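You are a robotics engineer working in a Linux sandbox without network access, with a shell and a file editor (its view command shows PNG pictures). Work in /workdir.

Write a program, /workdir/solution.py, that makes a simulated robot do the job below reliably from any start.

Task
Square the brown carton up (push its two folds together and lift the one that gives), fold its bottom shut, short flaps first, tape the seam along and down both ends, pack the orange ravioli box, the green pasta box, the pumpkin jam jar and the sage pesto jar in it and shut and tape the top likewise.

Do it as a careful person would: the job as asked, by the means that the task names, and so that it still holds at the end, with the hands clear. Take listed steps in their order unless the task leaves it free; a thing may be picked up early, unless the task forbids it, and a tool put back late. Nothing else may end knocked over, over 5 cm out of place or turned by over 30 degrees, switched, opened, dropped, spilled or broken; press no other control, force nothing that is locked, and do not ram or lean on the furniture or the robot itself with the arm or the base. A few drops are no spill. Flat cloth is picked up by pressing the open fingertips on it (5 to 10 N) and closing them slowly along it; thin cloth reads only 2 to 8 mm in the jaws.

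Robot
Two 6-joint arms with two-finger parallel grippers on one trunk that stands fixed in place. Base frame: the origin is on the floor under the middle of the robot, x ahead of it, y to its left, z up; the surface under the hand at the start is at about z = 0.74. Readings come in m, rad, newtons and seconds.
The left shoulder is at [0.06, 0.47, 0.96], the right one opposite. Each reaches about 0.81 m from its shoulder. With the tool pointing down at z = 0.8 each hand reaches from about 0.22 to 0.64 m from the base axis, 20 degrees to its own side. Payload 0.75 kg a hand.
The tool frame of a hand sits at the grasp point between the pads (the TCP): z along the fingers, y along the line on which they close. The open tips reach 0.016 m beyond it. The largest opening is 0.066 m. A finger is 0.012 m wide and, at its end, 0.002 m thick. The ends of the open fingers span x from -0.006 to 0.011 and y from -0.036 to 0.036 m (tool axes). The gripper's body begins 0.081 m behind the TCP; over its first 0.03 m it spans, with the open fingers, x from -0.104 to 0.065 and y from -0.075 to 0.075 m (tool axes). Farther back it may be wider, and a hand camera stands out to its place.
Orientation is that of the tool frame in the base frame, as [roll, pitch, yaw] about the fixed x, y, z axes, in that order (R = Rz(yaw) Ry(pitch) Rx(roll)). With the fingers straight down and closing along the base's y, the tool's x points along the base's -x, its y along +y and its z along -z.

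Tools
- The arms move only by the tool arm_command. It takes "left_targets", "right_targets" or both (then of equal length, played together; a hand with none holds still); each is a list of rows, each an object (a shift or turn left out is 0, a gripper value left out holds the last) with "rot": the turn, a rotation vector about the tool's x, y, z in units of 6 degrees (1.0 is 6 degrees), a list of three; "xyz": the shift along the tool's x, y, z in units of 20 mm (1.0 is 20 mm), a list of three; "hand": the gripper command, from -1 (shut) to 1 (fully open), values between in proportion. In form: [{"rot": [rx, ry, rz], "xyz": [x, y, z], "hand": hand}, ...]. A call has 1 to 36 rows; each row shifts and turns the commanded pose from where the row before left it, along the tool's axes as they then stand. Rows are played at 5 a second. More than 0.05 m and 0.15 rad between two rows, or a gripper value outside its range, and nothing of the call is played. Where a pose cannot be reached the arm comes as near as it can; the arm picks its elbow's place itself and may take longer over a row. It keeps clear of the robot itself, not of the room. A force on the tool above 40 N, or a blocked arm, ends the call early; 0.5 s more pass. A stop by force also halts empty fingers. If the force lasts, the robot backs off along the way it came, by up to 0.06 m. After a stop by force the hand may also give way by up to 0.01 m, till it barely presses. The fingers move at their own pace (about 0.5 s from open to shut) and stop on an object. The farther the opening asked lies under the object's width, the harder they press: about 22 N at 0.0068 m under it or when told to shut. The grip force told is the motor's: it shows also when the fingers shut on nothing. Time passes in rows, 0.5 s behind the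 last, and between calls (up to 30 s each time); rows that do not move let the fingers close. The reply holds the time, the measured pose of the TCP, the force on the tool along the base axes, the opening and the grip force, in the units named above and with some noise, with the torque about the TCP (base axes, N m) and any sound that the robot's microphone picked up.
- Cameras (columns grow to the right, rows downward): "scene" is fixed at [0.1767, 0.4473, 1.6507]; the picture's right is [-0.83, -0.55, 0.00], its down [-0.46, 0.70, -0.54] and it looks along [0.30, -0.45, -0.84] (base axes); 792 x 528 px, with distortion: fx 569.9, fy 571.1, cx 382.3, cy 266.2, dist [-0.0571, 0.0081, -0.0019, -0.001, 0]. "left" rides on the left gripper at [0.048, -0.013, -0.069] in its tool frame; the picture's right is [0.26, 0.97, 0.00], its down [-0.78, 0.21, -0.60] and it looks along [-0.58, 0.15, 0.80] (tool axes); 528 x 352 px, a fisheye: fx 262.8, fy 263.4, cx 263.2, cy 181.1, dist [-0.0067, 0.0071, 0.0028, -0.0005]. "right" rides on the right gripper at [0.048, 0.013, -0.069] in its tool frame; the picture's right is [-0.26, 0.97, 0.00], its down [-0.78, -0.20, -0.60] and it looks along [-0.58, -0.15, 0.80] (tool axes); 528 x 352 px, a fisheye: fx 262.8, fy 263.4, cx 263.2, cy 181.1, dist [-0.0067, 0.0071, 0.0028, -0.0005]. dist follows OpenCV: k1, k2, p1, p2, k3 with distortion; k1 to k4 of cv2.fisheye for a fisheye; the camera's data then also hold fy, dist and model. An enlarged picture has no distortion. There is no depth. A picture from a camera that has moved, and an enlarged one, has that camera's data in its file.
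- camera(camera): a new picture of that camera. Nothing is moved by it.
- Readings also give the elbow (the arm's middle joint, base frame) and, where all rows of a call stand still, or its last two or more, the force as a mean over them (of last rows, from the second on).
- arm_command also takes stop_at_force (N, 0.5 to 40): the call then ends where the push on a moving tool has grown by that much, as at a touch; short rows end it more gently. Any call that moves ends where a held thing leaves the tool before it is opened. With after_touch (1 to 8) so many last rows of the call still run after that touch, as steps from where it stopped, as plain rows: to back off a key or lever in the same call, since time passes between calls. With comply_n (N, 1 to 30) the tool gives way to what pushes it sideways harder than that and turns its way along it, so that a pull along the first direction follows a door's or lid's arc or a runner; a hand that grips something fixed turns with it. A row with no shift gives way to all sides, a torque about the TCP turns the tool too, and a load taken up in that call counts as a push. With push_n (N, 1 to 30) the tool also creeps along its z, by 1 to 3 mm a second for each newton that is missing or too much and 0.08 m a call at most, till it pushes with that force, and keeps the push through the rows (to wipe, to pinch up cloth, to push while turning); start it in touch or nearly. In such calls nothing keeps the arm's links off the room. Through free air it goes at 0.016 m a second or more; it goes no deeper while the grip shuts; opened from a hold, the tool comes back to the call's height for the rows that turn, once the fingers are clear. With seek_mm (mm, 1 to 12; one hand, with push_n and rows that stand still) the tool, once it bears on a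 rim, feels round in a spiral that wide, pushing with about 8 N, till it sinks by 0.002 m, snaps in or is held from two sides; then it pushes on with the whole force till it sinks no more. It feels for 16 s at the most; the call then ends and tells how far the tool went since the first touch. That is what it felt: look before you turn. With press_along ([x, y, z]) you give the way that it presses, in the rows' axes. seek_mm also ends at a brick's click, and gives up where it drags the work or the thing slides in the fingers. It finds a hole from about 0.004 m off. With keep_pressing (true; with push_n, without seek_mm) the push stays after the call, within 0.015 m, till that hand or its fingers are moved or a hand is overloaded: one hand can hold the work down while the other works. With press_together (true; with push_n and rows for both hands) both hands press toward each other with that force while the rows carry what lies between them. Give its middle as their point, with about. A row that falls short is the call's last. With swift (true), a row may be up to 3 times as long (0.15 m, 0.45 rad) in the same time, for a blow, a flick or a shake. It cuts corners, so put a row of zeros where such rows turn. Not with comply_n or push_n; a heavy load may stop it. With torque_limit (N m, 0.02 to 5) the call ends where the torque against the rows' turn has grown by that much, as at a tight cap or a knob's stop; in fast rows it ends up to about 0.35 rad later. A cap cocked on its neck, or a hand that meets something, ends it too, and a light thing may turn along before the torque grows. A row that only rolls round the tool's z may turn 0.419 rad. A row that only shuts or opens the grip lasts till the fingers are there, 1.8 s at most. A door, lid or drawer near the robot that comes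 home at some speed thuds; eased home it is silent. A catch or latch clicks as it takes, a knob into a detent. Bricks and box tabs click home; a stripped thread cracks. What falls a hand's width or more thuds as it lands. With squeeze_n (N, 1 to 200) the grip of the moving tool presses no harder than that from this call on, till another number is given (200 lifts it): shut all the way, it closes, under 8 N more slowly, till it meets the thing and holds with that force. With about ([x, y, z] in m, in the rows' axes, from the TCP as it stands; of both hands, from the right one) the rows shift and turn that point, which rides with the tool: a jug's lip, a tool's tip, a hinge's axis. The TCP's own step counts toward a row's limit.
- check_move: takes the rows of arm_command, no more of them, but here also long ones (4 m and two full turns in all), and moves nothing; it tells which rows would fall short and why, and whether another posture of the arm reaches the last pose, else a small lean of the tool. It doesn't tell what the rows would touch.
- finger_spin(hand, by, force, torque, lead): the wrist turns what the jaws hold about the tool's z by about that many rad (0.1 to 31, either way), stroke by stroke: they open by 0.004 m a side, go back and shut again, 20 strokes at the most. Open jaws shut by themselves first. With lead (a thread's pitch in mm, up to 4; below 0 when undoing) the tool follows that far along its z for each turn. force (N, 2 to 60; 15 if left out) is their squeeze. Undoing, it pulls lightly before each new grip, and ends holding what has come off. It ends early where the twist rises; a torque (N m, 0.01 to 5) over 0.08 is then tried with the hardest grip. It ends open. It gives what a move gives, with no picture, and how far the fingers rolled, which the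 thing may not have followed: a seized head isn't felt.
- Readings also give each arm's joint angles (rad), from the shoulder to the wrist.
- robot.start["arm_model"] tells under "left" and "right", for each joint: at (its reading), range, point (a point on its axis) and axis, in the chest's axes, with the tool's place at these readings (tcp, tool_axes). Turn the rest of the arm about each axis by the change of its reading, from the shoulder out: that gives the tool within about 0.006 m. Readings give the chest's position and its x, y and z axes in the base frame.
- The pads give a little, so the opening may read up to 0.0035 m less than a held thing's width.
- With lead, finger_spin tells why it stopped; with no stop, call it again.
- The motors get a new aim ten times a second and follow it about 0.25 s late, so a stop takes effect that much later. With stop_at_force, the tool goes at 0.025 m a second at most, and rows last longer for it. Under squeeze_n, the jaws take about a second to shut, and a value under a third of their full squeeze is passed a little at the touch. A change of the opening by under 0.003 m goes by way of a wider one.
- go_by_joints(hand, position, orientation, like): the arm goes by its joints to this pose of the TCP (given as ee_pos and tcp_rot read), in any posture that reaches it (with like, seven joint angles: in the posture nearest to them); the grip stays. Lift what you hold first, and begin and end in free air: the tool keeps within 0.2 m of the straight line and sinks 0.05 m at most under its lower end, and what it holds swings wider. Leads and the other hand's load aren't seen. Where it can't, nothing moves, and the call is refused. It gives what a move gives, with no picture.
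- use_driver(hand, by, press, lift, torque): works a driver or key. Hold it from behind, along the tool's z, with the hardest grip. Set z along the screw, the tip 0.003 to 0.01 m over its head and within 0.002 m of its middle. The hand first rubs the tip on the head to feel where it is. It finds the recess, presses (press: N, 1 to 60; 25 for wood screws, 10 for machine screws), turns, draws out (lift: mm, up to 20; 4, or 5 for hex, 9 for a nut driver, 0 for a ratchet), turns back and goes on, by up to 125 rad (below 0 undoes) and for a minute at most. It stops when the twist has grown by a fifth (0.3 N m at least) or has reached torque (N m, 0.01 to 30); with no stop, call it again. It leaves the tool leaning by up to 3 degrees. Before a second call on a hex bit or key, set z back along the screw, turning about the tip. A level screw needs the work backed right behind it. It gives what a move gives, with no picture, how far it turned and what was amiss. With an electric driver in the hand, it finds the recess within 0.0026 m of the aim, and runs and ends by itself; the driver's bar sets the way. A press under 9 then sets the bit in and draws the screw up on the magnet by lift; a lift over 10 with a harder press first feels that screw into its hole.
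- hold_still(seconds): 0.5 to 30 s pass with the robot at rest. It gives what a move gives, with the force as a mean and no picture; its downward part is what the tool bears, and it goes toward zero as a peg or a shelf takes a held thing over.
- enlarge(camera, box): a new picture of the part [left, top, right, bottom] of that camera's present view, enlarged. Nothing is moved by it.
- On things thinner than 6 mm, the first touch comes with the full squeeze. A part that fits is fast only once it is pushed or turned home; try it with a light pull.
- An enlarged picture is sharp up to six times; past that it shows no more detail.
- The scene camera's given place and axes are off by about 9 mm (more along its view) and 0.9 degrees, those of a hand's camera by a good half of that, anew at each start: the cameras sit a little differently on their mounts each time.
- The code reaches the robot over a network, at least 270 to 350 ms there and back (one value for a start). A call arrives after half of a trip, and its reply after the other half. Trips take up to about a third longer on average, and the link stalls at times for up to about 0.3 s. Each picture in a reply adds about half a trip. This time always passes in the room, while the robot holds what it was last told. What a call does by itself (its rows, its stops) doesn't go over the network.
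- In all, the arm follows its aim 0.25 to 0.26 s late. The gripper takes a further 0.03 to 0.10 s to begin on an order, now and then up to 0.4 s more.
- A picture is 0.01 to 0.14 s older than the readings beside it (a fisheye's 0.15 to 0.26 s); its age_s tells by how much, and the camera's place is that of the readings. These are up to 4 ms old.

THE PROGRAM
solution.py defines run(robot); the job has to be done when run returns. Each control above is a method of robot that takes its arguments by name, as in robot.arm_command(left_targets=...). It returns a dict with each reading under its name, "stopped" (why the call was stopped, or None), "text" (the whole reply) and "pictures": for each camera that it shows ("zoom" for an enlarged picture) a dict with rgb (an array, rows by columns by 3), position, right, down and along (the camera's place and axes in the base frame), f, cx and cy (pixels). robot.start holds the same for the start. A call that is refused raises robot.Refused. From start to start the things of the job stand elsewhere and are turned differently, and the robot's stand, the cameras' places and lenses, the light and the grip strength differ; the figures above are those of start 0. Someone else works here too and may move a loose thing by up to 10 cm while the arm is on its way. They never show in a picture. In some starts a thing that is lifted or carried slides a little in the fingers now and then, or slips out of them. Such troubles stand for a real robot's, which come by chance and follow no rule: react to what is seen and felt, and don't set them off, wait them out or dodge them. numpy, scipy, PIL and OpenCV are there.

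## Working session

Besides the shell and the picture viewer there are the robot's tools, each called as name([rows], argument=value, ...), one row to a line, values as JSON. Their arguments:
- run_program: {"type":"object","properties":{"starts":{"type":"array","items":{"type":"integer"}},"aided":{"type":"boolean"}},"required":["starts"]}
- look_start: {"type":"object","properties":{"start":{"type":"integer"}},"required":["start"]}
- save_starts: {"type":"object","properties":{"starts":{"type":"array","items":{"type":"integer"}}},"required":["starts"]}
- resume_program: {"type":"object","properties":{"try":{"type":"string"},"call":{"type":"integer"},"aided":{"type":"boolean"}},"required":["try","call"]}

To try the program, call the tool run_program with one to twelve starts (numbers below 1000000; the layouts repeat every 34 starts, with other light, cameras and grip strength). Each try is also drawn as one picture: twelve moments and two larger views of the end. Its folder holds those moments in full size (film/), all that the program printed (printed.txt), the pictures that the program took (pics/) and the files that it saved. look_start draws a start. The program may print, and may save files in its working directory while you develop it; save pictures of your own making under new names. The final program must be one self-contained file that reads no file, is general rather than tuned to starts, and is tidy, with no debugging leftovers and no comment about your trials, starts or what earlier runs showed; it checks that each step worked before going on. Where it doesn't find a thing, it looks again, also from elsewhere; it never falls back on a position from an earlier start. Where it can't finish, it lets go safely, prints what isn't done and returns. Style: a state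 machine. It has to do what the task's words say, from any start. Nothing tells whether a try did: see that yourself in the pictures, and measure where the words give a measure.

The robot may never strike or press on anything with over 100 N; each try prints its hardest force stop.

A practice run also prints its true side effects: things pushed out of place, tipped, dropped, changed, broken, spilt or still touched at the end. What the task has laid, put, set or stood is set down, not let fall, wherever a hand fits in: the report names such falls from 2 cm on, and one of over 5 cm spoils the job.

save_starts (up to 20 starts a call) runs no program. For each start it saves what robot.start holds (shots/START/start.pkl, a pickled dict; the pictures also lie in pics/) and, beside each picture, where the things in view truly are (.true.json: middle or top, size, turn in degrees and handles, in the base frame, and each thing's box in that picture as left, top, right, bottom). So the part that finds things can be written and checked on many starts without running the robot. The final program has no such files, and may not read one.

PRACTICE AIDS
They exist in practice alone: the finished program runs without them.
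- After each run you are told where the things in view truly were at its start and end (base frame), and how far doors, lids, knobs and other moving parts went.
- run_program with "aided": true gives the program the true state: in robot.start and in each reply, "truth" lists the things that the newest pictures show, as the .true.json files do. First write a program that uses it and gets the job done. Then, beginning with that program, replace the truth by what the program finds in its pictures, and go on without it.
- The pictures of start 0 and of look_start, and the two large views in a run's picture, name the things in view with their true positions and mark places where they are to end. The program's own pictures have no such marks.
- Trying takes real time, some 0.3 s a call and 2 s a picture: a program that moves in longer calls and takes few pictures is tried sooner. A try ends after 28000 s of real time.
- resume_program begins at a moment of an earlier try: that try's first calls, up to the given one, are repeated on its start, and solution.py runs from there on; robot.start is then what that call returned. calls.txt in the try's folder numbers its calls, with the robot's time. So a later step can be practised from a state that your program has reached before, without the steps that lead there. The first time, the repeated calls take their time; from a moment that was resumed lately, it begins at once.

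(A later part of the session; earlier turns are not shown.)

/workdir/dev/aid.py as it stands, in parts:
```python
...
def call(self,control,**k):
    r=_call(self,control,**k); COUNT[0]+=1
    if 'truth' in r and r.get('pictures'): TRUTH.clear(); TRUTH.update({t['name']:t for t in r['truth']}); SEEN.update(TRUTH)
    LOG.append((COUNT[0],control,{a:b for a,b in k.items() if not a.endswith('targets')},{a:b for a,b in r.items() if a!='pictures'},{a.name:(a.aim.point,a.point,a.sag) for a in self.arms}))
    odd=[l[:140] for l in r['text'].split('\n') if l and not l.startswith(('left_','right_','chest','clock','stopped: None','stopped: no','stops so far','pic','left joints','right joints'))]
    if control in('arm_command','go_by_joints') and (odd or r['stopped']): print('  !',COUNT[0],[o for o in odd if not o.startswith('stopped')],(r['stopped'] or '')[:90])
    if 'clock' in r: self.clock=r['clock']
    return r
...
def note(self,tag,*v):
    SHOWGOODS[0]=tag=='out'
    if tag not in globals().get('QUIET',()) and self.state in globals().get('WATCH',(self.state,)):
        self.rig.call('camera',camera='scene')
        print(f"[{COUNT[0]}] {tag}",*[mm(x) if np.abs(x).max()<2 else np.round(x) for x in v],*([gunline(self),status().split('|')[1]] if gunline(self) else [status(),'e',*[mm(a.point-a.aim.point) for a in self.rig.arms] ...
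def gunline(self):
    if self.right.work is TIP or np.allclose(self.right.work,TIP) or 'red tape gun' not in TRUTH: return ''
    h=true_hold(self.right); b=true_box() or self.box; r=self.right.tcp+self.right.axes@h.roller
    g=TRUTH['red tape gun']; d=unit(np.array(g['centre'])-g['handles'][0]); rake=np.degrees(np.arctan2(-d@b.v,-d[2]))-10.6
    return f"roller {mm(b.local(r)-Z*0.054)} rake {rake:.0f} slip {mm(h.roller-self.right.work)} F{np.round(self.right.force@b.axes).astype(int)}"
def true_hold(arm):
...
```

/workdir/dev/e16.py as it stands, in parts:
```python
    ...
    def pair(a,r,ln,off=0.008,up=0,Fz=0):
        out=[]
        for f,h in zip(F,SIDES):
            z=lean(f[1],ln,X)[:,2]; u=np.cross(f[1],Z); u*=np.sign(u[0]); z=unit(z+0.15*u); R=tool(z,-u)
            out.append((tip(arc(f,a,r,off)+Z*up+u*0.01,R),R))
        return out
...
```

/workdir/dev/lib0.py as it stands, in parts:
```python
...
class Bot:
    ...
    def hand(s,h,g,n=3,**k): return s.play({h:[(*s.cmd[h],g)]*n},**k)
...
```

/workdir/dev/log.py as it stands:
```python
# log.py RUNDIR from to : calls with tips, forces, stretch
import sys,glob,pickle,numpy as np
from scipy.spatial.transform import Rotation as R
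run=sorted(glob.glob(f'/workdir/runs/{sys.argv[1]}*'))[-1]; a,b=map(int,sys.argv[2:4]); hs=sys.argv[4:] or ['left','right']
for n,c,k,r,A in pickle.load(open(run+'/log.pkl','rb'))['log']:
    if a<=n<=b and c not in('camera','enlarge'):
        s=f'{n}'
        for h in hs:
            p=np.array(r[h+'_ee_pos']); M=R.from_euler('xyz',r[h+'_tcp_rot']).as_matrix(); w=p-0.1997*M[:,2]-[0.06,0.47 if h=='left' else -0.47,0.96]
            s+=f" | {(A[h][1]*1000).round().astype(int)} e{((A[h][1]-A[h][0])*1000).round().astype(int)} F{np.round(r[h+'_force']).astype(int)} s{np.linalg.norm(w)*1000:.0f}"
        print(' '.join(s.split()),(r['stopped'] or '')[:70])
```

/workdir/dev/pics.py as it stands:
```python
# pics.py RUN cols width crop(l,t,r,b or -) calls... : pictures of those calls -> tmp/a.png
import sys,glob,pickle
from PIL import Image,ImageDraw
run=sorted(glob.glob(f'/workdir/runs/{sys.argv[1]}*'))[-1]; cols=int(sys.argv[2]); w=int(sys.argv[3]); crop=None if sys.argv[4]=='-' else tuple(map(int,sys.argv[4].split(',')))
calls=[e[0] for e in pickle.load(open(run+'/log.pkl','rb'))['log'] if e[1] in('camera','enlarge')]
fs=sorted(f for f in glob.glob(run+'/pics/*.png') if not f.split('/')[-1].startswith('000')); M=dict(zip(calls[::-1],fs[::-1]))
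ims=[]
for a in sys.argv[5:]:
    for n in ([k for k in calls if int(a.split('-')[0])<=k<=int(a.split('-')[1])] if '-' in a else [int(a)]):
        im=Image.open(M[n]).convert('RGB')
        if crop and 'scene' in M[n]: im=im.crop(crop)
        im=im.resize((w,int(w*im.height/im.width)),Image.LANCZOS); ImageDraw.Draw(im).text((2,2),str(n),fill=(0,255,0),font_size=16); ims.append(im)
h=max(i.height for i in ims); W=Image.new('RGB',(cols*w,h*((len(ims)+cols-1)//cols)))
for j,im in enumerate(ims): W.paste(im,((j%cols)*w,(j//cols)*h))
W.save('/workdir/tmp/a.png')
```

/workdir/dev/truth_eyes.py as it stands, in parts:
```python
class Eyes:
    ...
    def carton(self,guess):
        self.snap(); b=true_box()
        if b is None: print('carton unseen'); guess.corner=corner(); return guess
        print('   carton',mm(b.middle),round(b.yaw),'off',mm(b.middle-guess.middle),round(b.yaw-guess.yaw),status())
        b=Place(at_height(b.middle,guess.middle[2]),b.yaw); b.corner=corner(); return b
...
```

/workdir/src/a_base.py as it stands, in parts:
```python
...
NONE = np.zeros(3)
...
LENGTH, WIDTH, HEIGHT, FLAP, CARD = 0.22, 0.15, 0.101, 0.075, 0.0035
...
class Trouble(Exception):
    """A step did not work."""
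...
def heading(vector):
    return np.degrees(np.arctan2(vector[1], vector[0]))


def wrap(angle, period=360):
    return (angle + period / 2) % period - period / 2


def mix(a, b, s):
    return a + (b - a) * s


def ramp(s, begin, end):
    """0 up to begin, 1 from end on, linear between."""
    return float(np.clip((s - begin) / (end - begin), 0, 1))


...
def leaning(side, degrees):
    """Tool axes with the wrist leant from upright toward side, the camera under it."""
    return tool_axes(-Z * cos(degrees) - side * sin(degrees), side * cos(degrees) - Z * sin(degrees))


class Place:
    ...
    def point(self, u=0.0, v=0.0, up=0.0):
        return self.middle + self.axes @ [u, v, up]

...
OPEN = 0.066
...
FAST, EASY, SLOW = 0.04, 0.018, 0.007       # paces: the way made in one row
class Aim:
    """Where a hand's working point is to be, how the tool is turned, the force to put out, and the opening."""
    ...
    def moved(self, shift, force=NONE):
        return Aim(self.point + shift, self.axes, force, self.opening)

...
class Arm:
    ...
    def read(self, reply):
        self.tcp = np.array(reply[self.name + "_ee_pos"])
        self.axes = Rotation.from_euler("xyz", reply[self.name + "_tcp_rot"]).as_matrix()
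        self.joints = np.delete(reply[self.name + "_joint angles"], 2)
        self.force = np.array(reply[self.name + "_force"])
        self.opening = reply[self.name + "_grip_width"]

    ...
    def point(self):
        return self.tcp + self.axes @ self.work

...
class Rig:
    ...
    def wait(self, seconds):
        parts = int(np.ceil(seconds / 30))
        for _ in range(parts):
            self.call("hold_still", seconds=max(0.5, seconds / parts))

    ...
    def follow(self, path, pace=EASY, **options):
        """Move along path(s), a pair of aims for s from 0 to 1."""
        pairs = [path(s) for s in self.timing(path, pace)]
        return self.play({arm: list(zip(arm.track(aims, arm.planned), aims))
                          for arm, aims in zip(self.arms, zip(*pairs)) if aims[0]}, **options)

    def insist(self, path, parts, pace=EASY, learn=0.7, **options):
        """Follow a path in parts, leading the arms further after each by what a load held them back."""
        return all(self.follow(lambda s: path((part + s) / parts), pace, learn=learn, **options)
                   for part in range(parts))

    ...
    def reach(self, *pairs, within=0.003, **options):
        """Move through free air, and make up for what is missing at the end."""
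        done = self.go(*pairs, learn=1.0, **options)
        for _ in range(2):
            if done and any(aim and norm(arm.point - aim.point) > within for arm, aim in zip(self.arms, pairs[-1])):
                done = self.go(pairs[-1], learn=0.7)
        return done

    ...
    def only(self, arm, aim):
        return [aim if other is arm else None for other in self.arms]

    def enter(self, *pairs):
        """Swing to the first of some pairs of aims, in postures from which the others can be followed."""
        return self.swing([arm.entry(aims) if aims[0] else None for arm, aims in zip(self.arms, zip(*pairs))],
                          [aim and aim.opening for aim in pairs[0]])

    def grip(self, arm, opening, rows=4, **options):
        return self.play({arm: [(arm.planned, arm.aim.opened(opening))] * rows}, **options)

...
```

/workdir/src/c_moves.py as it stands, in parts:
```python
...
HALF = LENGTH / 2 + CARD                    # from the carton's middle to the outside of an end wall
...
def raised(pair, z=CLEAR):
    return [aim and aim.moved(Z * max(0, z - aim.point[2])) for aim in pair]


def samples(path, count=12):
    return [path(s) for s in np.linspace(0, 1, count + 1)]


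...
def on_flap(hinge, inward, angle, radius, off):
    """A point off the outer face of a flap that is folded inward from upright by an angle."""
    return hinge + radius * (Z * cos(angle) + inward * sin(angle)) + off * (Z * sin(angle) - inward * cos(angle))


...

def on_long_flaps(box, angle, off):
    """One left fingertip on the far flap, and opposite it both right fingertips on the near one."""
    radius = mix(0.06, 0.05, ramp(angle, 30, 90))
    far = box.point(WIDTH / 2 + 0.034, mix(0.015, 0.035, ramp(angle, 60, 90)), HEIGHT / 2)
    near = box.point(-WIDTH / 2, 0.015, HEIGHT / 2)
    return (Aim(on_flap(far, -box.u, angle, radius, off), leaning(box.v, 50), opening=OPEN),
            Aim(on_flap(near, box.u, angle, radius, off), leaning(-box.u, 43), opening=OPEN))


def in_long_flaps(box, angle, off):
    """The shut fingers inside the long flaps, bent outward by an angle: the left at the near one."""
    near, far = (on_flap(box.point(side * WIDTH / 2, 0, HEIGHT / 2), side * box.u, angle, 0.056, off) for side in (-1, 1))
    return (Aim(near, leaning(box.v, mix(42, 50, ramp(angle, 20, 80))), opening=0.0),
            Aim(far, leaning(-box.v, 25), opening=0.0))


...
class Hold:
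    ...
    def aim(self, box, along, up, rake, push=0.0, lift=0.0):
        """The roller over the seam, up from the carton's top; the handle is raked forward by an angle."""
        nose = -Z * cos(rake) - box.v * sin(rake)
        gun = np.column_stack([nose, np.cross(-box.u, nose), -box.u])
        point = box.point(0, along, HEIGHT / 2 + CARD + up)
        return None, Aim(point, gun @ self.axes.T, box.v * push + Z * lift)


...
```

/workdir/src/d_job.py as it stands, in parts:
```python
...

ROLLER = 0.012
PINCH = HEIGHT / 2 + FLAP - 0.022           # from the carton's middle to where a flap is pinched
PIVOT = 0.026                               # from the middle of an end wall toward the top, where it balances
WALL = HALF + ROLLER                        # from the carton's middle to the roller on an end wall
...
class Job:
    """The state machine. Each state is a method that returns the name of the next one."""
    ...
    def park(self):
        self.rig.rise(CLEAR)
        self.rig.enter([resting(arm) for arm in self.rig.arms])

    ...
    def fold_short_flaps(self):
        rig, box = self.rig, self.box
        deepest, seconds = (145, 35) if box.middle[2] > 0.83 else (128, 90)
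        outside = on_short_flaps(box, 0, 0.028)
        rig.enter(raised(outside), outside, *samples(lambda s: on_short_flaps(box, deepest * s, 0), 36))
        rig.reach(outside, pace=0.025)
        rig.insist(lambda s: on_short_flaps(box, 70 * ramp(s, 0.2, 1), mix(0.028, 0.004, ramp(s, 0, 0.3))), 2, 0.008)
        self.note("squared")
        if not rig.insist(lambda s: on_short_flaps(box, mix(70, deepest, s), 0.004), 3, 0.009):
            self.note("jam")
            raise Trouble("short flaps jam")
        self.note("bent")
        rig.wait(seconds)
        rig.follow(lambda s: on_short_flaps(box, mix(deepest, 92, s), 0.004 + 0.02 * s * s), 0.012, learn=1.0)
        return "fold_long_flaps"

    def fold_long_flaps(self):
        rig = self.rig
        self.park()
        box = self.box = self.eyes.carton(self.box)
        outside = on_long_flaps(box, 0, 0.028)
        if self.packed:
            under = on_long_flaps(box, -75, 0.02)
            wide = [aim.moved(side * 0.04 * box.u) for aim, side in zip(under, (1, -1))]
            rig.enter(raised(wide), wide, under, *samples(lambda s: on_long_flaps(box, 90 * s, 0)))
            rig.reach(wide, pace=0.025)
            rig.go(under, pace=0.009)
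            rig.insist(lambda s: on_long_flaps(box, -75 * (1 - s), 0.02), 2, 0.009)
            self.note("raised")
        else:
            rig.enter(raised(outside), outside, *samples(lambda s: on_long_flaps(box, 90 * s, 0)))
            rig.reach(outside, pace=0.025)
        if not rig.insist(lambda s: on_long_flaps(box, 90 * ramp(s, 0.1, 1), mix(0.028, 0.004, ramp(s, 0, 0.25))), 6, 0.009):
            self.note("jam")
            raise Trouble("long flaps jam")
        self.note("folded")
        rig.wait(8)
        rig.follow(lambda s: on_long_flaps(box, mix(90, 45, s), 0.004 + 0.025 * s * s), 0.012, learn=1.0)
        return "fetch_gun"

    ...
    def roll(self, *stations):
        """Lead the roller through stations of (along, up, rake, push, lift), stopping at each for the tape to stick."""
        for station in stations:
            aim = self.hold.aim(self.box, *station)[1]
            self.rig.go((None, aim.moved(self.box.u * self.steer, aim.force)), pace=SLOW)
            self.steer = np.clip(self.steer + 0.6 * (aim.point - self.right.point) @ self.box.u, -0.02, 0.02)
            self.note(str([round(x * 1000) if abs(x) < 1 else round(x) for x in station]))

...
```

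```bash
cd /workdir
python3 - <<'E'
p='src/d_job.py'; s=open(p).read()
s=s.replace("        deepest, seconds = (145, 35) if box.middle[2] > 0.83 else (128, 90)\n","        deepest, seconds = (144, 150) if self.packed else (148, 55)\n")
s=s.replace('''        return "fold_long_flaps"

    def fold_long_flaps''','''        return "raise_long_flaps" if self.packed else "fold_long_flaps"

    def raise_long_flaps(self):
        """Bring the spread flaps upright again."""
        rig, box = self.rig, self.box
        self.park()
        under = on_long_flaps(box, -72, 0.018)
        wide = [aim.moved(side * 0.04 * box.u) for aim, side in zip(under, (1, -1))]
        rig.enter(raised(wide), wide, *samples(lambda s: on_long_flaps(box, mix(-72, 50, s), 0)))
        rig.reach(wide, pace=0.025)
        rig.go(under, pace=0.009)
        rig.insist(lambda s: on_long_flaps(box, mix(-72, 50, s), mix(0.018, 0.006, s)), 3, 0.009)
        self.note("raised")
        rig.follow(lambda s: on_long_flaps(box, mix(50, 0, s), 0.006 + 0.03 * s * s), 0.012, learn=1.0)
        return "fold_long_flaps"

    def fold_long_flaps''')
a=s.index("        if self.packed:\n            under"); b=s.index("        if not rig.insist(lambda s: on_long_flaps(box, 90 * ramp")
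s=s[:a]+'''        rig.enter(raised(outside), outside, *samples(lambda s: on_long_flaps(box, 90 * s, 0)))
        rig.reach(outside, pace=0.025)
'''+s[b:]
open(p,'w').write(s)
p='dev/aid.py'; s=open(p).read()
s=s.replace('''rake {rake:.0f} slip''','''rake {rake:.0f} tw {wrap(heading(d)-heading(-b.v)):.0f},{g['tilt']} slip''')
open(p,'w').write(s)
E
cat > dev/x1.py <<'E'

def tape_end(self):
    self.roll(*[(mix(-0.034, 0.108, s), ROLLER, mix(20, 56, s), 2, -8) for s in np.linspace(0, 1, 7)[1:]],
              (WALL + 0.008, ROLLER, 62, 2), (WALL + 0.01, -0.02, 66, 0, -2))
    return "far"
def far(self):
    rig=self.rig
    def go(du,*st):
        rig.sounds=''; aim=self.hold.aim(self.box,*st)[1]; rig.go((None,aim.moved(self.box.u*(self.steer+du),aim.force)),pace=SLOW)
        self.note(str([round(x*1000) if abs(x)<1 else round(x) for x in (du,*st)])); return 'rip' in rig.sounds
    for du,F in((0,5),(0.012,5),(0.024,5),(0.012,10),(0.024,10),(0.036,10)):
        go(du,WALL+0.012,-0.015,66)
        if go(du,WALL,-0.015,66,-F) or go(du,WALL,-0.035,66,-F): break
    return "cut"
def cut(self):
    self.roll((WALL + 0.03, -0.02, 58), (WALL + 0.07, 0.03, 45, 2), (WALL + 0.07, 0.08, 30), (WALL + 0.05, 0.12, 20))
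    return "return_gun"
_rg=Job.return_gun
def return_gun(self):
    _rg(self); rig=self.rig; self.park(); b=self.box
    a=Aim(b.point(0,HALF+0.05,0.1),leaning(b.v,35),opening=OPEN); rig.enter((a,None)); rig.call('camera',camera='left'); self.park(); rig.call('camera',camera='scene')
Job.tape_end=tape_end; Job.far=far; Job.cut=cut; Job.return_gun=return_gun
E
./mk -t -r 047 fold_short_flaps dev/x1.py && timeout 100 python3 dev/fake.py -r
```

```text
resume runs/047_start30 call 467
FAKE 30 fold_long_flaps left limit [ 0.87  0.43  1.26  3.03 -0.58 -2.99]
FAKE 30 left flip 20 [ 0.23 -0.48  2.01 -0.    1.61  0.23]
FAKE -r done 398 s 108 calls == return_gun done [584] 398s  btf=-63 ftf=-57 | [ 386 -128 
```

```bash
cd /workdir && sed -i 's/angle, radius, off), leaning(box.v, 50), opening=OPEN)/angle, radius, off), leaning(box.v, 36), opening=OPEN)/' src/c_moves.py && ./mk -t -r 047 fold_short_flaps dev/x1.py && timeout 100 python3 dev/fake.py -r
```

```text
resume runs/047_start30 call 467
FAKE -r done 394 s 108 calls == return_gun done [583] 394s  btf=-63 ftf=-57 | [ 386 -128 
```

resume_program(try="runs/047_start30", call=467, aided=true)

```text
start 30: the program ran to its end; ended at 1157 s after 40 calls; force stops 2, the hardest at 42 N; side effects: pc carton back top is still touched; pc carton front top is still touched; picture: runs/048_start30/film.png
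truly, at the start (base frame, m): brown carton middle [0.455, -0.104, 0.742], turned -124.0 degrees; orange ravioli box middle [0.312, 0.244, 0.768], turned 70.0 degrees; brown carton inside top [0.418, -0.079, 0.818], turned -124.0 degrees; green pasta box middle [0.402, 0.211, 0.768], turned 70.0 degrees; pumpkin jam jar middle [0.484, 0.131, 0.772], turned 70.0 degrees; sage pesto jar middle [0.517, 0.221, 0.772], turned 70.0 degrees; gift board middle [0.411, 0.208, 0.744], turned 70.0 degrees; brown carton back bottom flap middle [0.298, -0.18, 0.751], turned to 0.0 degrees (shut 90.0, open 0.0); brown carton front bottom flap middle [0.381, -0.055, 0.742], turned to 0.0 degrees (shut 90.0, open 0.0); brown carton left bottom flap middle [0.404, -0.028, 0.748], turned to 0.0 degrees (shut 90.0, open 0.0); brown carton right bottom flap middle [0.282, -0.211, 0.744], turned to -0.0 degrees (shut 90.0, open 0.0); brown carton back wall middle [0.372, -0.229, 0.751], turned to 178.0 degrees (shut 90.0, open 0.0); brown carton left wall middle [0.474, -0.075, 0.748], turned to 2.0 degrees (shut 90.0, open 0.0); brown carton right wall middle [0.352, -0.258, 0.744], turned to 2.0 degrees (shut 90.0, open 0.0); brown carton back top flap middle [0.446, -0.278, 0.751], turned to 0.0 degrees (shut 90.0, open 0.0); brown carton front top flap middle [0.529, -0.153, 0.742], turned to 0.0 degrees (shut 90.0, open 0.0)
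truly, at the end (base frame, m): brown carton middle [0.459, -0.055, 0.792], turned -38.0 degrees; orange ravioli box middle [0.345, -0.069, 0.767], turned 53.0 degrees; green pasta box middle [0.465, -0.159, 0.767], turned 53.0 degrees; pumpkin jam jar middle [0.43, -0.09, 0.767], turned 95.0 degrees; brown carton back top flap middle [0.372, -0.167, 0.879], turned to 17.7 degrees (shut 90.0, open 0.0); brown carton front top flap middle [0.452, -0.064, 0.879], turned to 18.1 degrees (shut 90.0, open 0.0); brown carton left top flap middle [0.354, -0.07, 0.845], turned to 80.8 degrees (shut 90.0, open 0.0); brown carton back wall middle [0.365, -0.176, 0.792], turned to 90.1 degrees (shut 90.0, open 0.0); brown carton right top flap middle [0.471, -0.161, 0.845], turned to 80.8 degrees (shut 90.0, open 0.0); brown carton left wall middle [0.324, -0.047, 0.792], turned to 89.9 degrees (shut 90.0, open 0.0); brown carton back bottom flap middle [0.388, -0.146, 0.742], turned to 90.0 degrees (shut 90.0, open 0.0); brown carton left bottom flap middle [0.354, -0.07, 0.745], turned to 89.7 degrees (shut 90.0, open 0.0); brown carton right wall middle [0.5, -0.184, 0.792], turned to 89.9 degrees (shut 90.0, open 0.0); gift board middle [0.411, 0.208, 0.744], turned 70.0 degrees; carton leaflet middle [0.75, -0.205, 0.873], turned -96.0 degrees; red tape gun middle [0.425, -0.523, 0.769], turned -4.0 degrees
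truly, parts that move: brown carton back bottom flap turns from 90 (shut) to 0 (open) degrees: 0 at the start, 0 to 90.3 on the way, 90 at the end; brown carton front bottom flap turns from 90 (shut) to 0 (open) degrees: 0 at the start, 0 to 90.2 on the way, 90 at the end; brown carton left bottom flap turns from 90 (shut) to 0 (open) degrees: 0 at the start, 0 to 90 on the way, 89.7 at the end; brown carton right bottom flap turns from 90 (shut) to 0 (open) degrees: -0 at the start, -0 to 90 on the way, 89.7 at the end; brown carton back wall turns from 90 (shut) to 0 (open) degrees: 178 at the start, 90.1 to 178 on the way, 90.1 at the end; brown carton left wall turns from 90 (shut) to 0 (open) degrees: 2 at the start, 2 to 89.9 on the way, 89.9 at the end; brown carton right wall turns from 90 (shut) to 0 (open) degrees: 2 at the start, 2 to 89.9 on the way, 89.9 at the end; brown carton back top flap turns from 90 (shut) to 0 (open) degrees: 0 at the start, -107.3 to 18.4 on the way, 17.7 at the end
```

```bash
cd /workdir; ./o 048 . 70 160; python3 dev/log.py 048 476 507 | cut -c1-190; python3 dev/pics.py 048 3 420 150,150,600,450 474-507
```

```text
--- runs/048_start30
[474] squared btf=-62 ftf=-56 ltf=67 rtf=55 | [387 -128 792] 44 t90 e [0 -3 2] [3 -2 8]
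[478] bent btf=-62 ftf=-56 ltf=132 rtf=132 | [387 -128 792] 44 t90 e [7 0 5] [-4 7 0]
== fold_short_flaps done [484] 1108s btf=-62 ftf=-56 ltf=132 rtf=132 | [387 -128 792] 44 t90
 ! 494 [] stopped in row 6 (right hand): the force on the tool passed its limit at 40 N (the reading
[495] raised btf=18 ftf=18 ltf=81 rtf=81 | [409 -116 792] 41 t90 e [0 0 0] [0 0 0]
== raise_long_flaps done [496] 1136s btf=18 ftf=18 ltf=81 rtf=81 | [409 -116 792] 41 t90
 carton [391 -124 792] 49 off [5 3 -2] 5 ltf=80 rtf=80 | [391 -124 792] 49 t90
 ! 506 [] stopped in row 2 (right hand): the force on the tool passed its limit at 42 N (the reading
[507] jam btf=18 ftf=18 ltf=81 rtf=81 | [412 -115 792] 52 t90 e [0 0 0] [0 0 0]
TROUBLE long flaps jam
476 | [341 -77 824] e[4 1 1] F[-4 14 4] s537 | [ 432 -171 827] e[-2 6 4] F[3 2 6] s495 
477 | [337 -70 813] e[7 0 5] F[-3 8 4] s546 | [ 438 -178 807] e[-4 7 0] F[ 1 4 12] s492 
479 | [337 -70 813] e[7 0 5] F[ 2 -1 8] s547 | [ 437 -178 806] e[-5 8 -2] F[-2 3 11] s491 
480 | [337 -70 813] e[7 0 5] F[ 2 -1 7] s547 | [ 437 -178 806] e[-5 8 -2] F[-3 3 10] s491 
481 | [337 -70 813] e[7 0 5] F[ 3 -2 7] s547 | [ 437 -178 806] e[-5 8 -2] F[-3 3 10] s491 
482 | [337 -70 813] e[7 0 5] F[ 2 -3 8] s547 | [ 437 -178 806] e[-6 8 -2] F[-2 3 10] s491 
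483 | [337 -70 813] e[7 0 5] F[ 2 -3 7] s547 | [ 437 -178 806] e[-6 8 -2] F[-2 3 11] s491 
484 | [338 -77 846] e[ -3 4 -17] F[ 6 -16 -2] s526 | [ 432 -181 851] e[ 0 -6 -12] F[ 0 1 -5] s504 
485 | [ 337 -81 1036] e[-4 0 6] F[-8 17 -7] s578 | [ 435 -178 1030] e[ 4 -4 0] F[-3 -2 -5] s559 
486 | [ 272 422 1056] e[2 2 6] F[ 7 -2 4] s377 | [ 266 -422 1048] e[-4 -2 -2] F[7 2 4] s367 
487 | [ 523 27 1020] e[ -4 -3 -10] F[-13 12 -4] s570 | [ 245 -239 1034] e[-3 1 4] F[4 6 3] s275 
488 | [526 29 846] e[-2 -1 0] F[ 2 -3 4] s518 | [ 249 -231 845] e[ 2 9 -1] F[1 1 5] s162 
489 | [526 31 841] e[-2 1 -4] F[-8 8 1] s518 | [ 247 -240 840] e[ 0 0 -6] F[ 3 8 -8] s159 
490 | [526 31 841] e[-2 1 -5] F[-12 10 1] s519 | [ 247 -241 843] e[-1 -1 -3] F[ 2 7 -7] s157 
491 | [509 10 843] e[10 8 -3] F[ 9 -4 2] s519 | [ 279 -212 852] e[3 0 6] F[-6 -4 2] s195 
492 | [490 -7 885] e[ 5 4 -3] F[-1 3 -6] s525 | [ 291 -195 899] e[ 0 4 11] F[ 2 1 -1] s227 
493 | [459 -38 906] e[5 3 1] F[-3 9 -3] s534 | [ 318 -169 905] e[-4 0 0] F[ -8 -10 -1] s270 
494 | [471 -40 910] e[45 29 25] F[ 5 -2 4] s537 | [ 346 -138 903] e[-4 3 17] F[0 3 2] s303 stopped in row 6 (right hand): the force on the tool passed its limit 
496 | [471 -25 921] e[-9 -9 16] F[ 10 -14 0] s530 | [ 296 -197 908] e[ 0 -3 4] F[ 7 6 -2] s240 
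497 | [ 481 -15 1027] e[ 1 1 -3] F[-7 8 -6] s570 | [ 294 -194 1033] e[-2 0 3] F[ 0 2 -6] s317 
498 | [ 272 423 1061] e[ 2 3 11] F[ 8 -2 4] s381 | [ 273 -419 1051] e[3 1 1] F[ 2 1 -4] s376 
500 | [ 454 -18 1021] e[-15 -6 -9] F[-10 14 -5] s558 | [ 308 -189 1022] e[-4 3 -8] F[0 0 4] s320 
501 | [471 -17 905] e[ 1 -5 1] F[ 2 -4 4] s525 | [ 313 -195 907] e[ 1 -2 2] F[0 0 2] s250 
502 | [470 -12 897] e[ 1 -1 -7] F[ 4 -6 2] s522 | [ 312 -196 902] e[ 0 -3 -3] F[-3 -2 0] s249 
503 | [470 -11 896] e[ 1 0 -8] F[ 6 -8 1] s522 | [ 311 -195 902] e[-1 -2 -3] F[-4 -4 2] s250 
504 | [458 -25 907] e[3 4 2] F[-6 10 -3] s527 | [ 327 -171 908] e[0 4 3] F[-4 -7 1] s275 
505 | [448 -37 911] e[10 10 10] F[-7 23 1] s530 | [ 346 -157 905] e[ 2 -1 4] F[-12 -18 8] s294 
506 | [460 -35 912] e[31 24 20] F[ 6 -4 6] s532 | [ 359 -153 905] e[ 5 -8 13] F[5 1 2] s301 stopped in row 2 (right hand): the force on the tool passed its limit 
```

View /workdir/tmp/a.png

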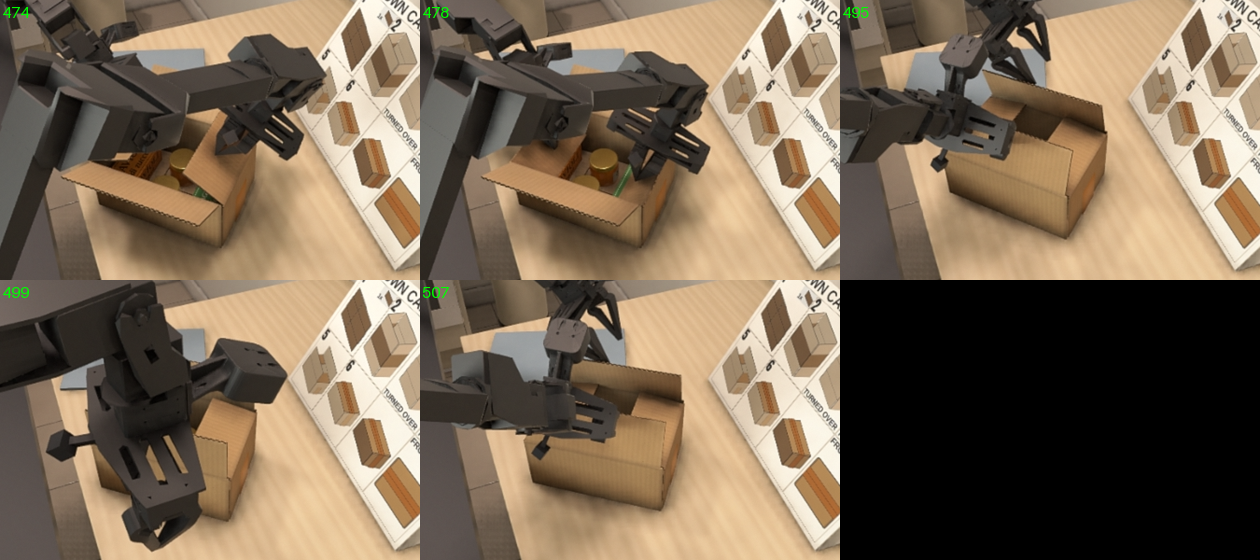

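```bash
cd /workdir
python3 - <<'E'
p='src/d_job.py'; s=open(p).read()
s=s.replace("        deepest, seconds = (144, 150) if self.packed else (148, 55)\n","        deepest, seconds = (138, 8) if self.packed else (156, 30)\n")
a=s.index('        return "raise_long_flaps" if'); b=s.index("    def fold_long_flaps")
s=s[:a]+'''        return "tuck_flaps" if self.packed else "fold_long_flaps"

    def tuck_flaps(self):
        """Over the goods the short flaps cannot be creased enough to stay down, so the right hand holds them."""
        rig = self.rig
        self.park()
        box = self.box = self.eyes.carton(self.box)

        def far(angle, off):
            return on_long_flaps(box, angle, off, 0.06)[0], None

        def near(angle, off):
            return None, on_long_flaps(box, angle, off, 0.0)[1]

        def fold(hand):
            rig.go(hand(SPREAD, 0.018), pace=0.009)
            return rig.insist(lambda s: hand(mix(SPREAD, 90, s), mix(0.018, 0.004, ramp(s, 0.2, 0.6))), 6, 0.009)
        start = far(SPREAD, 0.018)[0].moved(0.04 * box.u), between_short_flaps(box, 0.03, 0.03)
        rig.enter(raised(start), start, (far(90, 0)[0], start[1]))
        rig.reach(start, pace=0.025)
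        rig.go((None, between_short_flaps(box, -0.008, 0.03)), pace=SLOW, learn=1.0)
        rig.grip(self.right, OPEN)
        rig.go((None, between_short_flaps(box, -0.024, OPEN)), pace=0.004, learn=0.5)
        self.note("held", self.right.opening)
        if not fold(far):
            raise Trouble("far flap jams")
        rig.go((self.left.aim.moved(NONE, -4 * Z), None), pace=SLOW)
        self.note("far")
        rig.grip(self.right, 0.03)
        rig.go((None, between_short_flaps(box, 0.1, 0.03).moved(-0.03 * box.u)), learn=1.0)
        start = near(SPREAD, 0.018)[1].moved(-0.04 * box.u)
        rig.reach((None, raised([start], 0.94)[0]), (None, start), pace=0.025)
        if not fold(near):
            raise Trouble("near flap jams")
        self.note("near")
        rig.wait(25)
        rig.follow(lambda s: [hand(mix(90, 35, s), 0.004 + 0.025 * s * s)[k] for k, hand in enumerate((far, near))],
                   0.012, learn=1.0)
        return "fetch_gun"

'''+s[b:]
s=s.replace("ROLLER = 0.012\n","ROLLER = 0.012\nSPREAD = -72                                # a little under the long flaps when they are bent outward\n")
open(p,'w').write(s)
p='src/c_moves.py'; s=open(p).read()
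s=s.replace("def on_long_flaps(box, angle, off):","def on_long_flaps(box, angle, off, along=0.02):")
s=s.replace("mix(0.015, 0.035, ramp(angle, 60, 90)), HEIGHT / 2)","along + 0.015 * ramp(angle, 60, 90), HEIGHT / 2)").replace("near = box.point(-WIDTH / 2, 0.015, HEIGHT / 2)","near = box.point(-WIDTH / 2, along, HEIGHT / 2)")
s=s.replace("def in_long_flaps(",'''def between_short_flaps(box, up, opening):
    """The right fingers in the gap between the short flaps' ends, clear of the far flap."""
    return Aim(box.point(-0.033, 0, HEIGHT / 2 + up), leaning(-box.u, 21), opening=opening)


def in_long_flaps(''')
open(p,'w').write(s)
E
./mk -t -r 047 fold_short_flaps dev/x1.py && timeout 100 python3 dev/fake.py -r
```

```text
resume runs/047_start30 call 467
FAKE 30 tuck_flaps right limit [ 0.9  -0.15  2.83 -2.93  0.27  3.05]
FAKE -r done 275 s 114 calls == return_gun done [585] 275s  btf=-63 ftf=-57 | [ 386 -128 
```

```bash
cd /workdir && python3 - <<'E'
p='src/c_moves.py'; s=open(p).read()
a=s.index("def on_long_flaps("); b=s.index("def between_short_flaps(")
s=s[:a]+'''def on_long_flaps(box, angle, off, along=(0.02, 0.02), lean=43):
    """One left fingertip on the far flap, and both right fingertips on the near one."""
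    radius = mix(0.06, 0.05, ramp(angle, 30, 90))
    far = box.point(WIDTH / 2 + 0.034, along[0] + 0.015 * ramp(angle, 60, 90), HEIGHT / 2)
    near = box.point(-WIDTH / 2, along[1], HEIGHT / 2)
    return (Aim(on_flap(far, -box.u, angle, radius, off), leaning(box.v, 36), opening=OPEN),
            Aim(on_flap(near, box.u, angle, radius, off), leaning(-box.u, lean), opening=OPEN))


'''+s[b:]
s=s.replace("leaning(-box.u, 21), opening=opening","leaning(-box.u, 18), opening=opening")
open(p,'w').write(s)
p='src/d_job.py'; s=open(p).read()
a=s.index("        def far(angle, off):"); b=s.index('        return "fetch_gun"\n\n    def fold_long')
s=s[:a]+'''        def pair(angle, off):
            return on_long_flaps(box, angle, off, (0.06, -0.025), 12)

        def fold(arm):
            def path(s):
                return rig.only(arm, pair(mix(SPREAD, 90, s), mix(0.018, 0.004, ramp(s, 0.2, 0.6)))[arm is self.right])
            if not (rig.go(path(0), pace=0.009) and rig.insist(path, 6, 0.009)):
                raise Trouble("a long flap jams")
        far, near = (aim.moved(side * 0.04 * box.u) for aim, side in zip(pair(SPREAD, 0.018), (1, -1)))
        start = far, between_short_flaps(box, 0.03, 0.03)
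        rig.enter(raised(start), start, pair(90, 0))
        rig.reach(start, pace=0.025)
        rig.go((None, between_short_flaps(box, -0.008, 0.03)), pace=SLOW, learn=1.0)
        rig.grip(self.right, OPEN)
        rig.go((None, between_short_flaps(box, -0.024, OPEN)), pace=0.004, learn=0.5)
        self.note("held", self.right.opening)
        fold(self.left)
        rig.go((self.left.aim.moved(NONE, -4 * Z), None), pace=SLOW)
        self.note("far")
        rig.grip(self.right, 0.03)
        rig.go((None, between_short_flaps(box, 0.1, 0.03).moved(-0.03 * box.u)), learn=1.0)
        rig.reach((None, raised([near], 0.94)[0]), (None, near), pace=0.025)
        fold(self.right)
        self.note("near")
        rig.wait(20)
        rig.follow(lambda s: pair(mix(90, 35, s), 0.004 + 0.025 * s * s), 0.012, learn=1.0)
'''+s[b:]
open(p,'w').write(s)
E
./mk -t -r 047 fold_short_flaps dev/x1.py && timeout 100 python3 dev/fake.py -r
```

```text
resume runs/047_start30 call 467
FAKE -r done 265 s 114 calls == return_gun done [585] 265s  btf=-63 ftf=-57 | [ 386 -128 
```

resume_program(try="runs/047_start30", call=467, aided=true)

```text
start 30: the program ran to its end; ended at 1223 s after 165 calls; force stops 0; side effects: none; picture: runs/049_start30/film.png
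truly, at the start (base frame, m): brown carton middle [0.455, -0.104, 0.742], turned -124.0 degrees; orange ravioli box middle [0.312, 0.244, 0.768], turned 70.0 degrees; brown carton inside top [0.418, -0.079, 0.818], turned -124.0 degrees; green pasta box middle [0.402, 0.211, 0.768], turned 70.0 degrees; pumpkin jam jar middle [0.484, 0.131, 0.772], turned 70.0 degrees; sage pesto jar middle [0.517, 0.221, 0.772], turned 70.0 degrees; gift board middle [0.411, 0.208, 0.744], turned 70.0 degrees; brown carton back bottom flap middle [0.298, -0.18, 0.751], turned to 0.0 degrees (shut 90.0, open 0.0); brown carton front bottom flap middle [0.381, -0.055, 0.742], turned to 0.0 degrees (shut 90.0, open 0.0); brown carton left bottom flap middle [0.404, -0.028, 0.748], turned to 0.0 degrees (shut 90.0, open 0.0); brown carton right bottom flap middle [0.282, -0.211, 0.744], turned to -0.0 degrees (shut 90.0, open 0.0); brown carton back wall middle [0.372, -0.229, 0.751], turned to 178.0 degrees (shut 90.0, open 0.0); brown carton left wall middle [0.474, -0.075, 0.748], turned to 2.0 degrees (shut 90.0, open 0.0); brown carton right wall middle [0.352, -0.258, 0.744], turned to 2.0 degrees (shut 90.0, open 0.0); brown carton back top flap middle [0.446, -0.278, 0.751], turned to 0.0 degrees (shut 90.0, open 0.0); brown carton front top flap middle [0.529, -0.153, 0.742], turned to 0.0 degrees (shut 90.0, open 0.0)
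truly, at the end (base frame, m): brown carton middle [0.436, -0.066, 0.792], turned -43.0 degrees; brown carton back top flap middle [0.36, -0.153, 0.843], turned to 89.6 degrees (shut 90.0, open 0.0); brown carton back wall middle [0.334, -0.181, 0.792], turned to 91.3 degrees (shut 90.0, open 0.0); red tape gun middle [0.444, -0.521, 0.769], turned -3.0 degrees; brown carton right top flap middle [0.439, -0.174, 0.839], turned to 89.9 degrees (shut 90.0, open 0.0); brown carton right wall middle [0.467, -0.199, 0.792], turned to 88.7 degrees (shut 90.0, open 0.0); gift board middle [0.411, 0.208, 0.744], turned 70.0 degrees; brown carton left top flap middle [0.332, -0.073, 0.839], turned to 89.9 degrees (shut 90.0, open 0.0); brown carton front top flap middle [0.41, -0.094, 0.843], turned to 90.2 degrees (shut 90.0, open 0.0)
truly, parts that move: brown carton back bottom flap turns from 90 (shut) to 0 (open) degrees: 0 at the start, 0 to 0 on the way, 0 at the end; brown carton front bottom flap turns from 90 (shut) to 0 (open) degrees: 0 at the start, 0 to 90 on the way, 90 at the end; brown carton left bottom flap turns from 90 (shut) to 0 (open) degrees: 0 at the start, 0 to 89.7 on the way, 89.7 at the end; brown carton right bottom flap turns from 90 (shut) to 0 (open) degrees: -0 at the start, -0 to -0 on the way, -0 at the end; brown carton back wall turns from 90 (shut) to 0 (open) degrees: 178 at the start, 91.2 to 178 on the way, 91.3 at the end; brown carton left wall turns from 90 (shut) to 0 (open) degrees: 2 at the start, 2 to 88.8 on the way, 88.7 at the end; brown carton right wall turns from 90 (shut) to 0 (open) degrees: 2 at the start, 2 to 88.8 on the way, 88.7 at the end; brown carton back top flap turns from 90 (shut) to 0 (open) degrees: 0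 at the start, -68.3 to 90.3 on the way, 89.6 at the end
```

```bash
cd /workdir; ./o 049 . 110 150 | sed -E 's/\[3[789][0-9] -1[234][0-9] 79[0-9]\]/c/; s/ t90//' | grep -v "heard: rip" | cut -c1-125; grep -c rip runs/049*/out.txt; grep -n heard runs/049*/out.txt | tr -s ' ' | cut -d' ' -f3,5 | tr '\n' ' '
```

```text
--- runs/049_start30
[474] squared btf=-62 ftf=-56 ltf=67 rtf=57 | c 44 e [1 -3 2] [2 -2 6]
[478] bent btf=-62 ftf=-56 ltf=132 rtf=131 | c 44 e [2 0 2] [-3 5 -2]
== fold_short_flaps done [480] 962s btf=-62 ftf=-56 ltf=132 rtf=131 | c 44
 carton c 44 off [1 1 -2] 0 btf=-62 ltf=79 rtf=79 | [386 -127 792] 44
[491] held 56 btf=-62 ftf=-56 ltf=101 rtf=100 | c 45 e [-1 1 -4] [0 0 -2]
[500] far btf=-62 ftf=91 ltf=106 rtf=105 | c 46 e [-1 -3 3] [-5 -4 -9]
[512] near btf=86 ftf=90 ltf=90 rtf=90 | c 47 e [4 4 4] [2 4 3]
== tuck_flaps done [514] 1039s btf=86 ftf=90 ltf=90 rtf=90 | c 47
 carton c 48 off [0 1 -2] 4 btf=46 ftf=50 ltf=88 rtf=88 | [386 -126 792] 48
[527] gun up 22 btf=46 rtf=88 | c 48 e [-4 1 7] [-5 -10 -6]
== fetch_gun done [527] 1064s btf=46 rtf=88 | c 48
== hold_flaps done [535] 1079s btf=46 rtf=88 | c 48
 hold [130 30 149]
 hold [134 33 146]
[542] [-126, -55, -20, 7] roller [-3 -126 -60] rake -16 tw -173,89 slip [2 -21 4] F[11 -13 -6] c 48
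 ! 543 ['heard: snap, rip'] 
[544] [-126, -35, -20, 7, 3] roller [-4 -124 -36] rake -16 tw -170,89 slip [2 -21 3] F[2 -7 -10] c 48
[546] [-126, -15, -15, 7, 3] roller [3 -124 -14] rake -11 tw -138,89 slip [2 -22 3] F[11 -14 -4] c 48
[548] [-126, 25, 0, 2, 4] roller [12 -121 35] rake -0 tw 7,91 slip [4 -6 3] F[13 -7 -1] c 48
[550] [-106, 25, 18, 2, 2] roller [5 -100 36] rake 17 tw 3,92 slip [7 -6 1] F[12 -2 -2] c 48
[552] [-106, 12, 20, 2, -8] roller [-11 -98 13] rake 18 tw 0,90 slip [5 -7 3] F[10 -1 3] c 48
[554] [-82, 12, 20, 2, -8] roller [-7 -77 13] rake 19 tw -1,90 slip [5 -8 3] F[-10 -2 -5] c 48
[556] [-58, 12, 20, 2, -8] roller [-4 -52 13] rake 18 tw -2,90 slip [6 -8 2] F[-5 -1 -3] c 48
[558] [-34, 12, 20, 2, -8] roller [-5 -28 13] rake 18 tw -2,90 slip [6 -7 2] F[-9 -2 -5] c 48
== tape_start done [558] 1110s btf=90 ftf=90 ltf=90 rtf=90 | c 48
 ! 559 ['heard: snap, rip'] 
== hold_beside done [562] 1120s btf=90 ftf=90 ltf=90 rtf=90 | c 48
[564] [-10, 12, 26, 2, -8] roller [2 -2 13] rake 23 tw 1,92 slip [4 -9 3] F[-9 -4 -7] c 47
[566] [13, 12, 32, 2, -8] roller [0 27 12] rake 29 tw 1,92 slip [6 -8 2] F[-8 -5 -6] c 47
[568] [37, 12, 38, 2, -8] roller [2 52 13] rake 34 tw 3,93 slip [5 -10 3] F[-9 -7 -4] c 47
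 ! 569 ['heard: snap'] 
[570] [61, 12, 44, 2, -8] roller [0 76 13] rake 40 tw 3,93 slip [5 -9 3] F[-8 -8 -3] c 47
[572] [84, 12, 50, 2, -8] roller [0 98 13] rake 46 tw 3,93 slip [6 -10 3] F[-8 -9 -2] c 47
[574] [108, 12, 56, 2, -8] roller [-7 128 2] rake 50 tw 2,93 slip [5 -9 3] F[-8 -11 -5] c 47
[576] [134, 12, 62, 2] roller [-6 141 20] rake 59 tw 2,93 slip [7 -6 3] F[-9 -13 -4] c 47
[578] [136, -20, 66, 0, -2] roller [-4 138 -14] rake 64 tw 2,93 slip [5 -8 4] F[-10 -13 -3] c 47
== tape_end done [578] 1137s btf=90 ftf=90 ltf=90 rtf=90 | c 47
[580] [0, 138, -15, 66] roller [-8 138 -5] rake 64 tw 1,93 slip [7 -7 3] F[-9 -13 -3] c 47
[582] [0, 126, -15, 66, -5] roller [-12 127 -21] rake 61 tw 0,92 slip [5 9 2] F[10 19 -6] c 47
[584] [0, 126, -35, 66, -5] roller [-8 128 -35] rake 60 tw 1,92 slip [3 12 3] F[1 6 0] c 47
[586] [12, 138, -15, 66] roller [6 145 -18] rake 59 tw 1,93 slip [6 11 1] F[-11 -14 -4] c 47
[588] [12, 126, -15, 66, -5] roller [-1 128 -26] rake 60 tw -1,92 slip [6 14 0] F[12 19 -8] c 47
[590] [12, 126, -35, 66, -5] roller [1 128 -35] rake 60 tw -1,92 slip [6 13 0] F[-2 3 -1] c 47
[592] [24, 138, -15, 66] roller [20 147 -17] rake 59 tw 1,93 slip [4 14 2] F[-12 -14 -3] c 47
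[594] [24, 126, -15, 66, -5] roller [12 128 -28] rake 60 tw -0,92 slip [4 14 1] F[12 19 -8] c 47
[596] [24, 126, -35, 66, -5] roller [15 129 -38] rake 59 tw 0,92 slip [3 15 1] F[-3 1 0] c 47
[598] [12, 138, -15, 66] roller [2 148 -28] rake 59 tw 0,92 slip [5 14 -1] F[0 1 -9] c 47
[600] [12, 126, -15, 66, -10] roller [-15 129 -30] rake 58 tw -4,96 slip [10 22 -8] F[11 21 -7] c 47
[602] [12, 126, -35, 66, -10] roller [-20 130 -43] rake 57 tw -6,98 slip [14 27 -12] F[0 7 0] c 47
== far done [602] 1161s btf=90 ftf=90 ltf=90 rtf=90 | c 47
[604] [156, -20, 58] roller [-24 181 -44] rake 47 tw -4,97 slip [14 30 -15] F[11 14 -7] c 48
 ! 605 ['heard: snap'] 
[606] [196, 30, 45, 2] roller [-25 235 15] rake 33 tw -4,95 slip [15 29 -16] F[1 2 -9] c 48
[608] [196, 80, 30] roller [-19 220 77] rake 22 tw -2,94 slip [11 21 -8] F[13 13 2] c 48
[610] [176, 120, 20] roller [-18 201 122] rake 11 tw -3,92 slip [10 22 -8] F[11 9 2] c 48
== cut done [610] 1173s btf=90 ftf=90 ltf=90 rtf=90 | c 48
[616] over rtf=90 | ? e [2 2 7] [3 -4 -6]
[621] nose btf=90 ftf=90 rtf=90 | c 47 e [2 2 7] [7 -3 6]
[623] laid btf=90 ftf=90 rtf=90 | c 47 e [2 2 7] [12 0 4]
== return_gun done [632] 1222s btf=90 ftf=90 ltf=90 rtf=90 | c 47
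7
541 rip'] 543 snap, 545 rip'] 559 snap, 569 snap'] 571 rip'] 585 rip'] 601 rip'] 605 snap'] 
```

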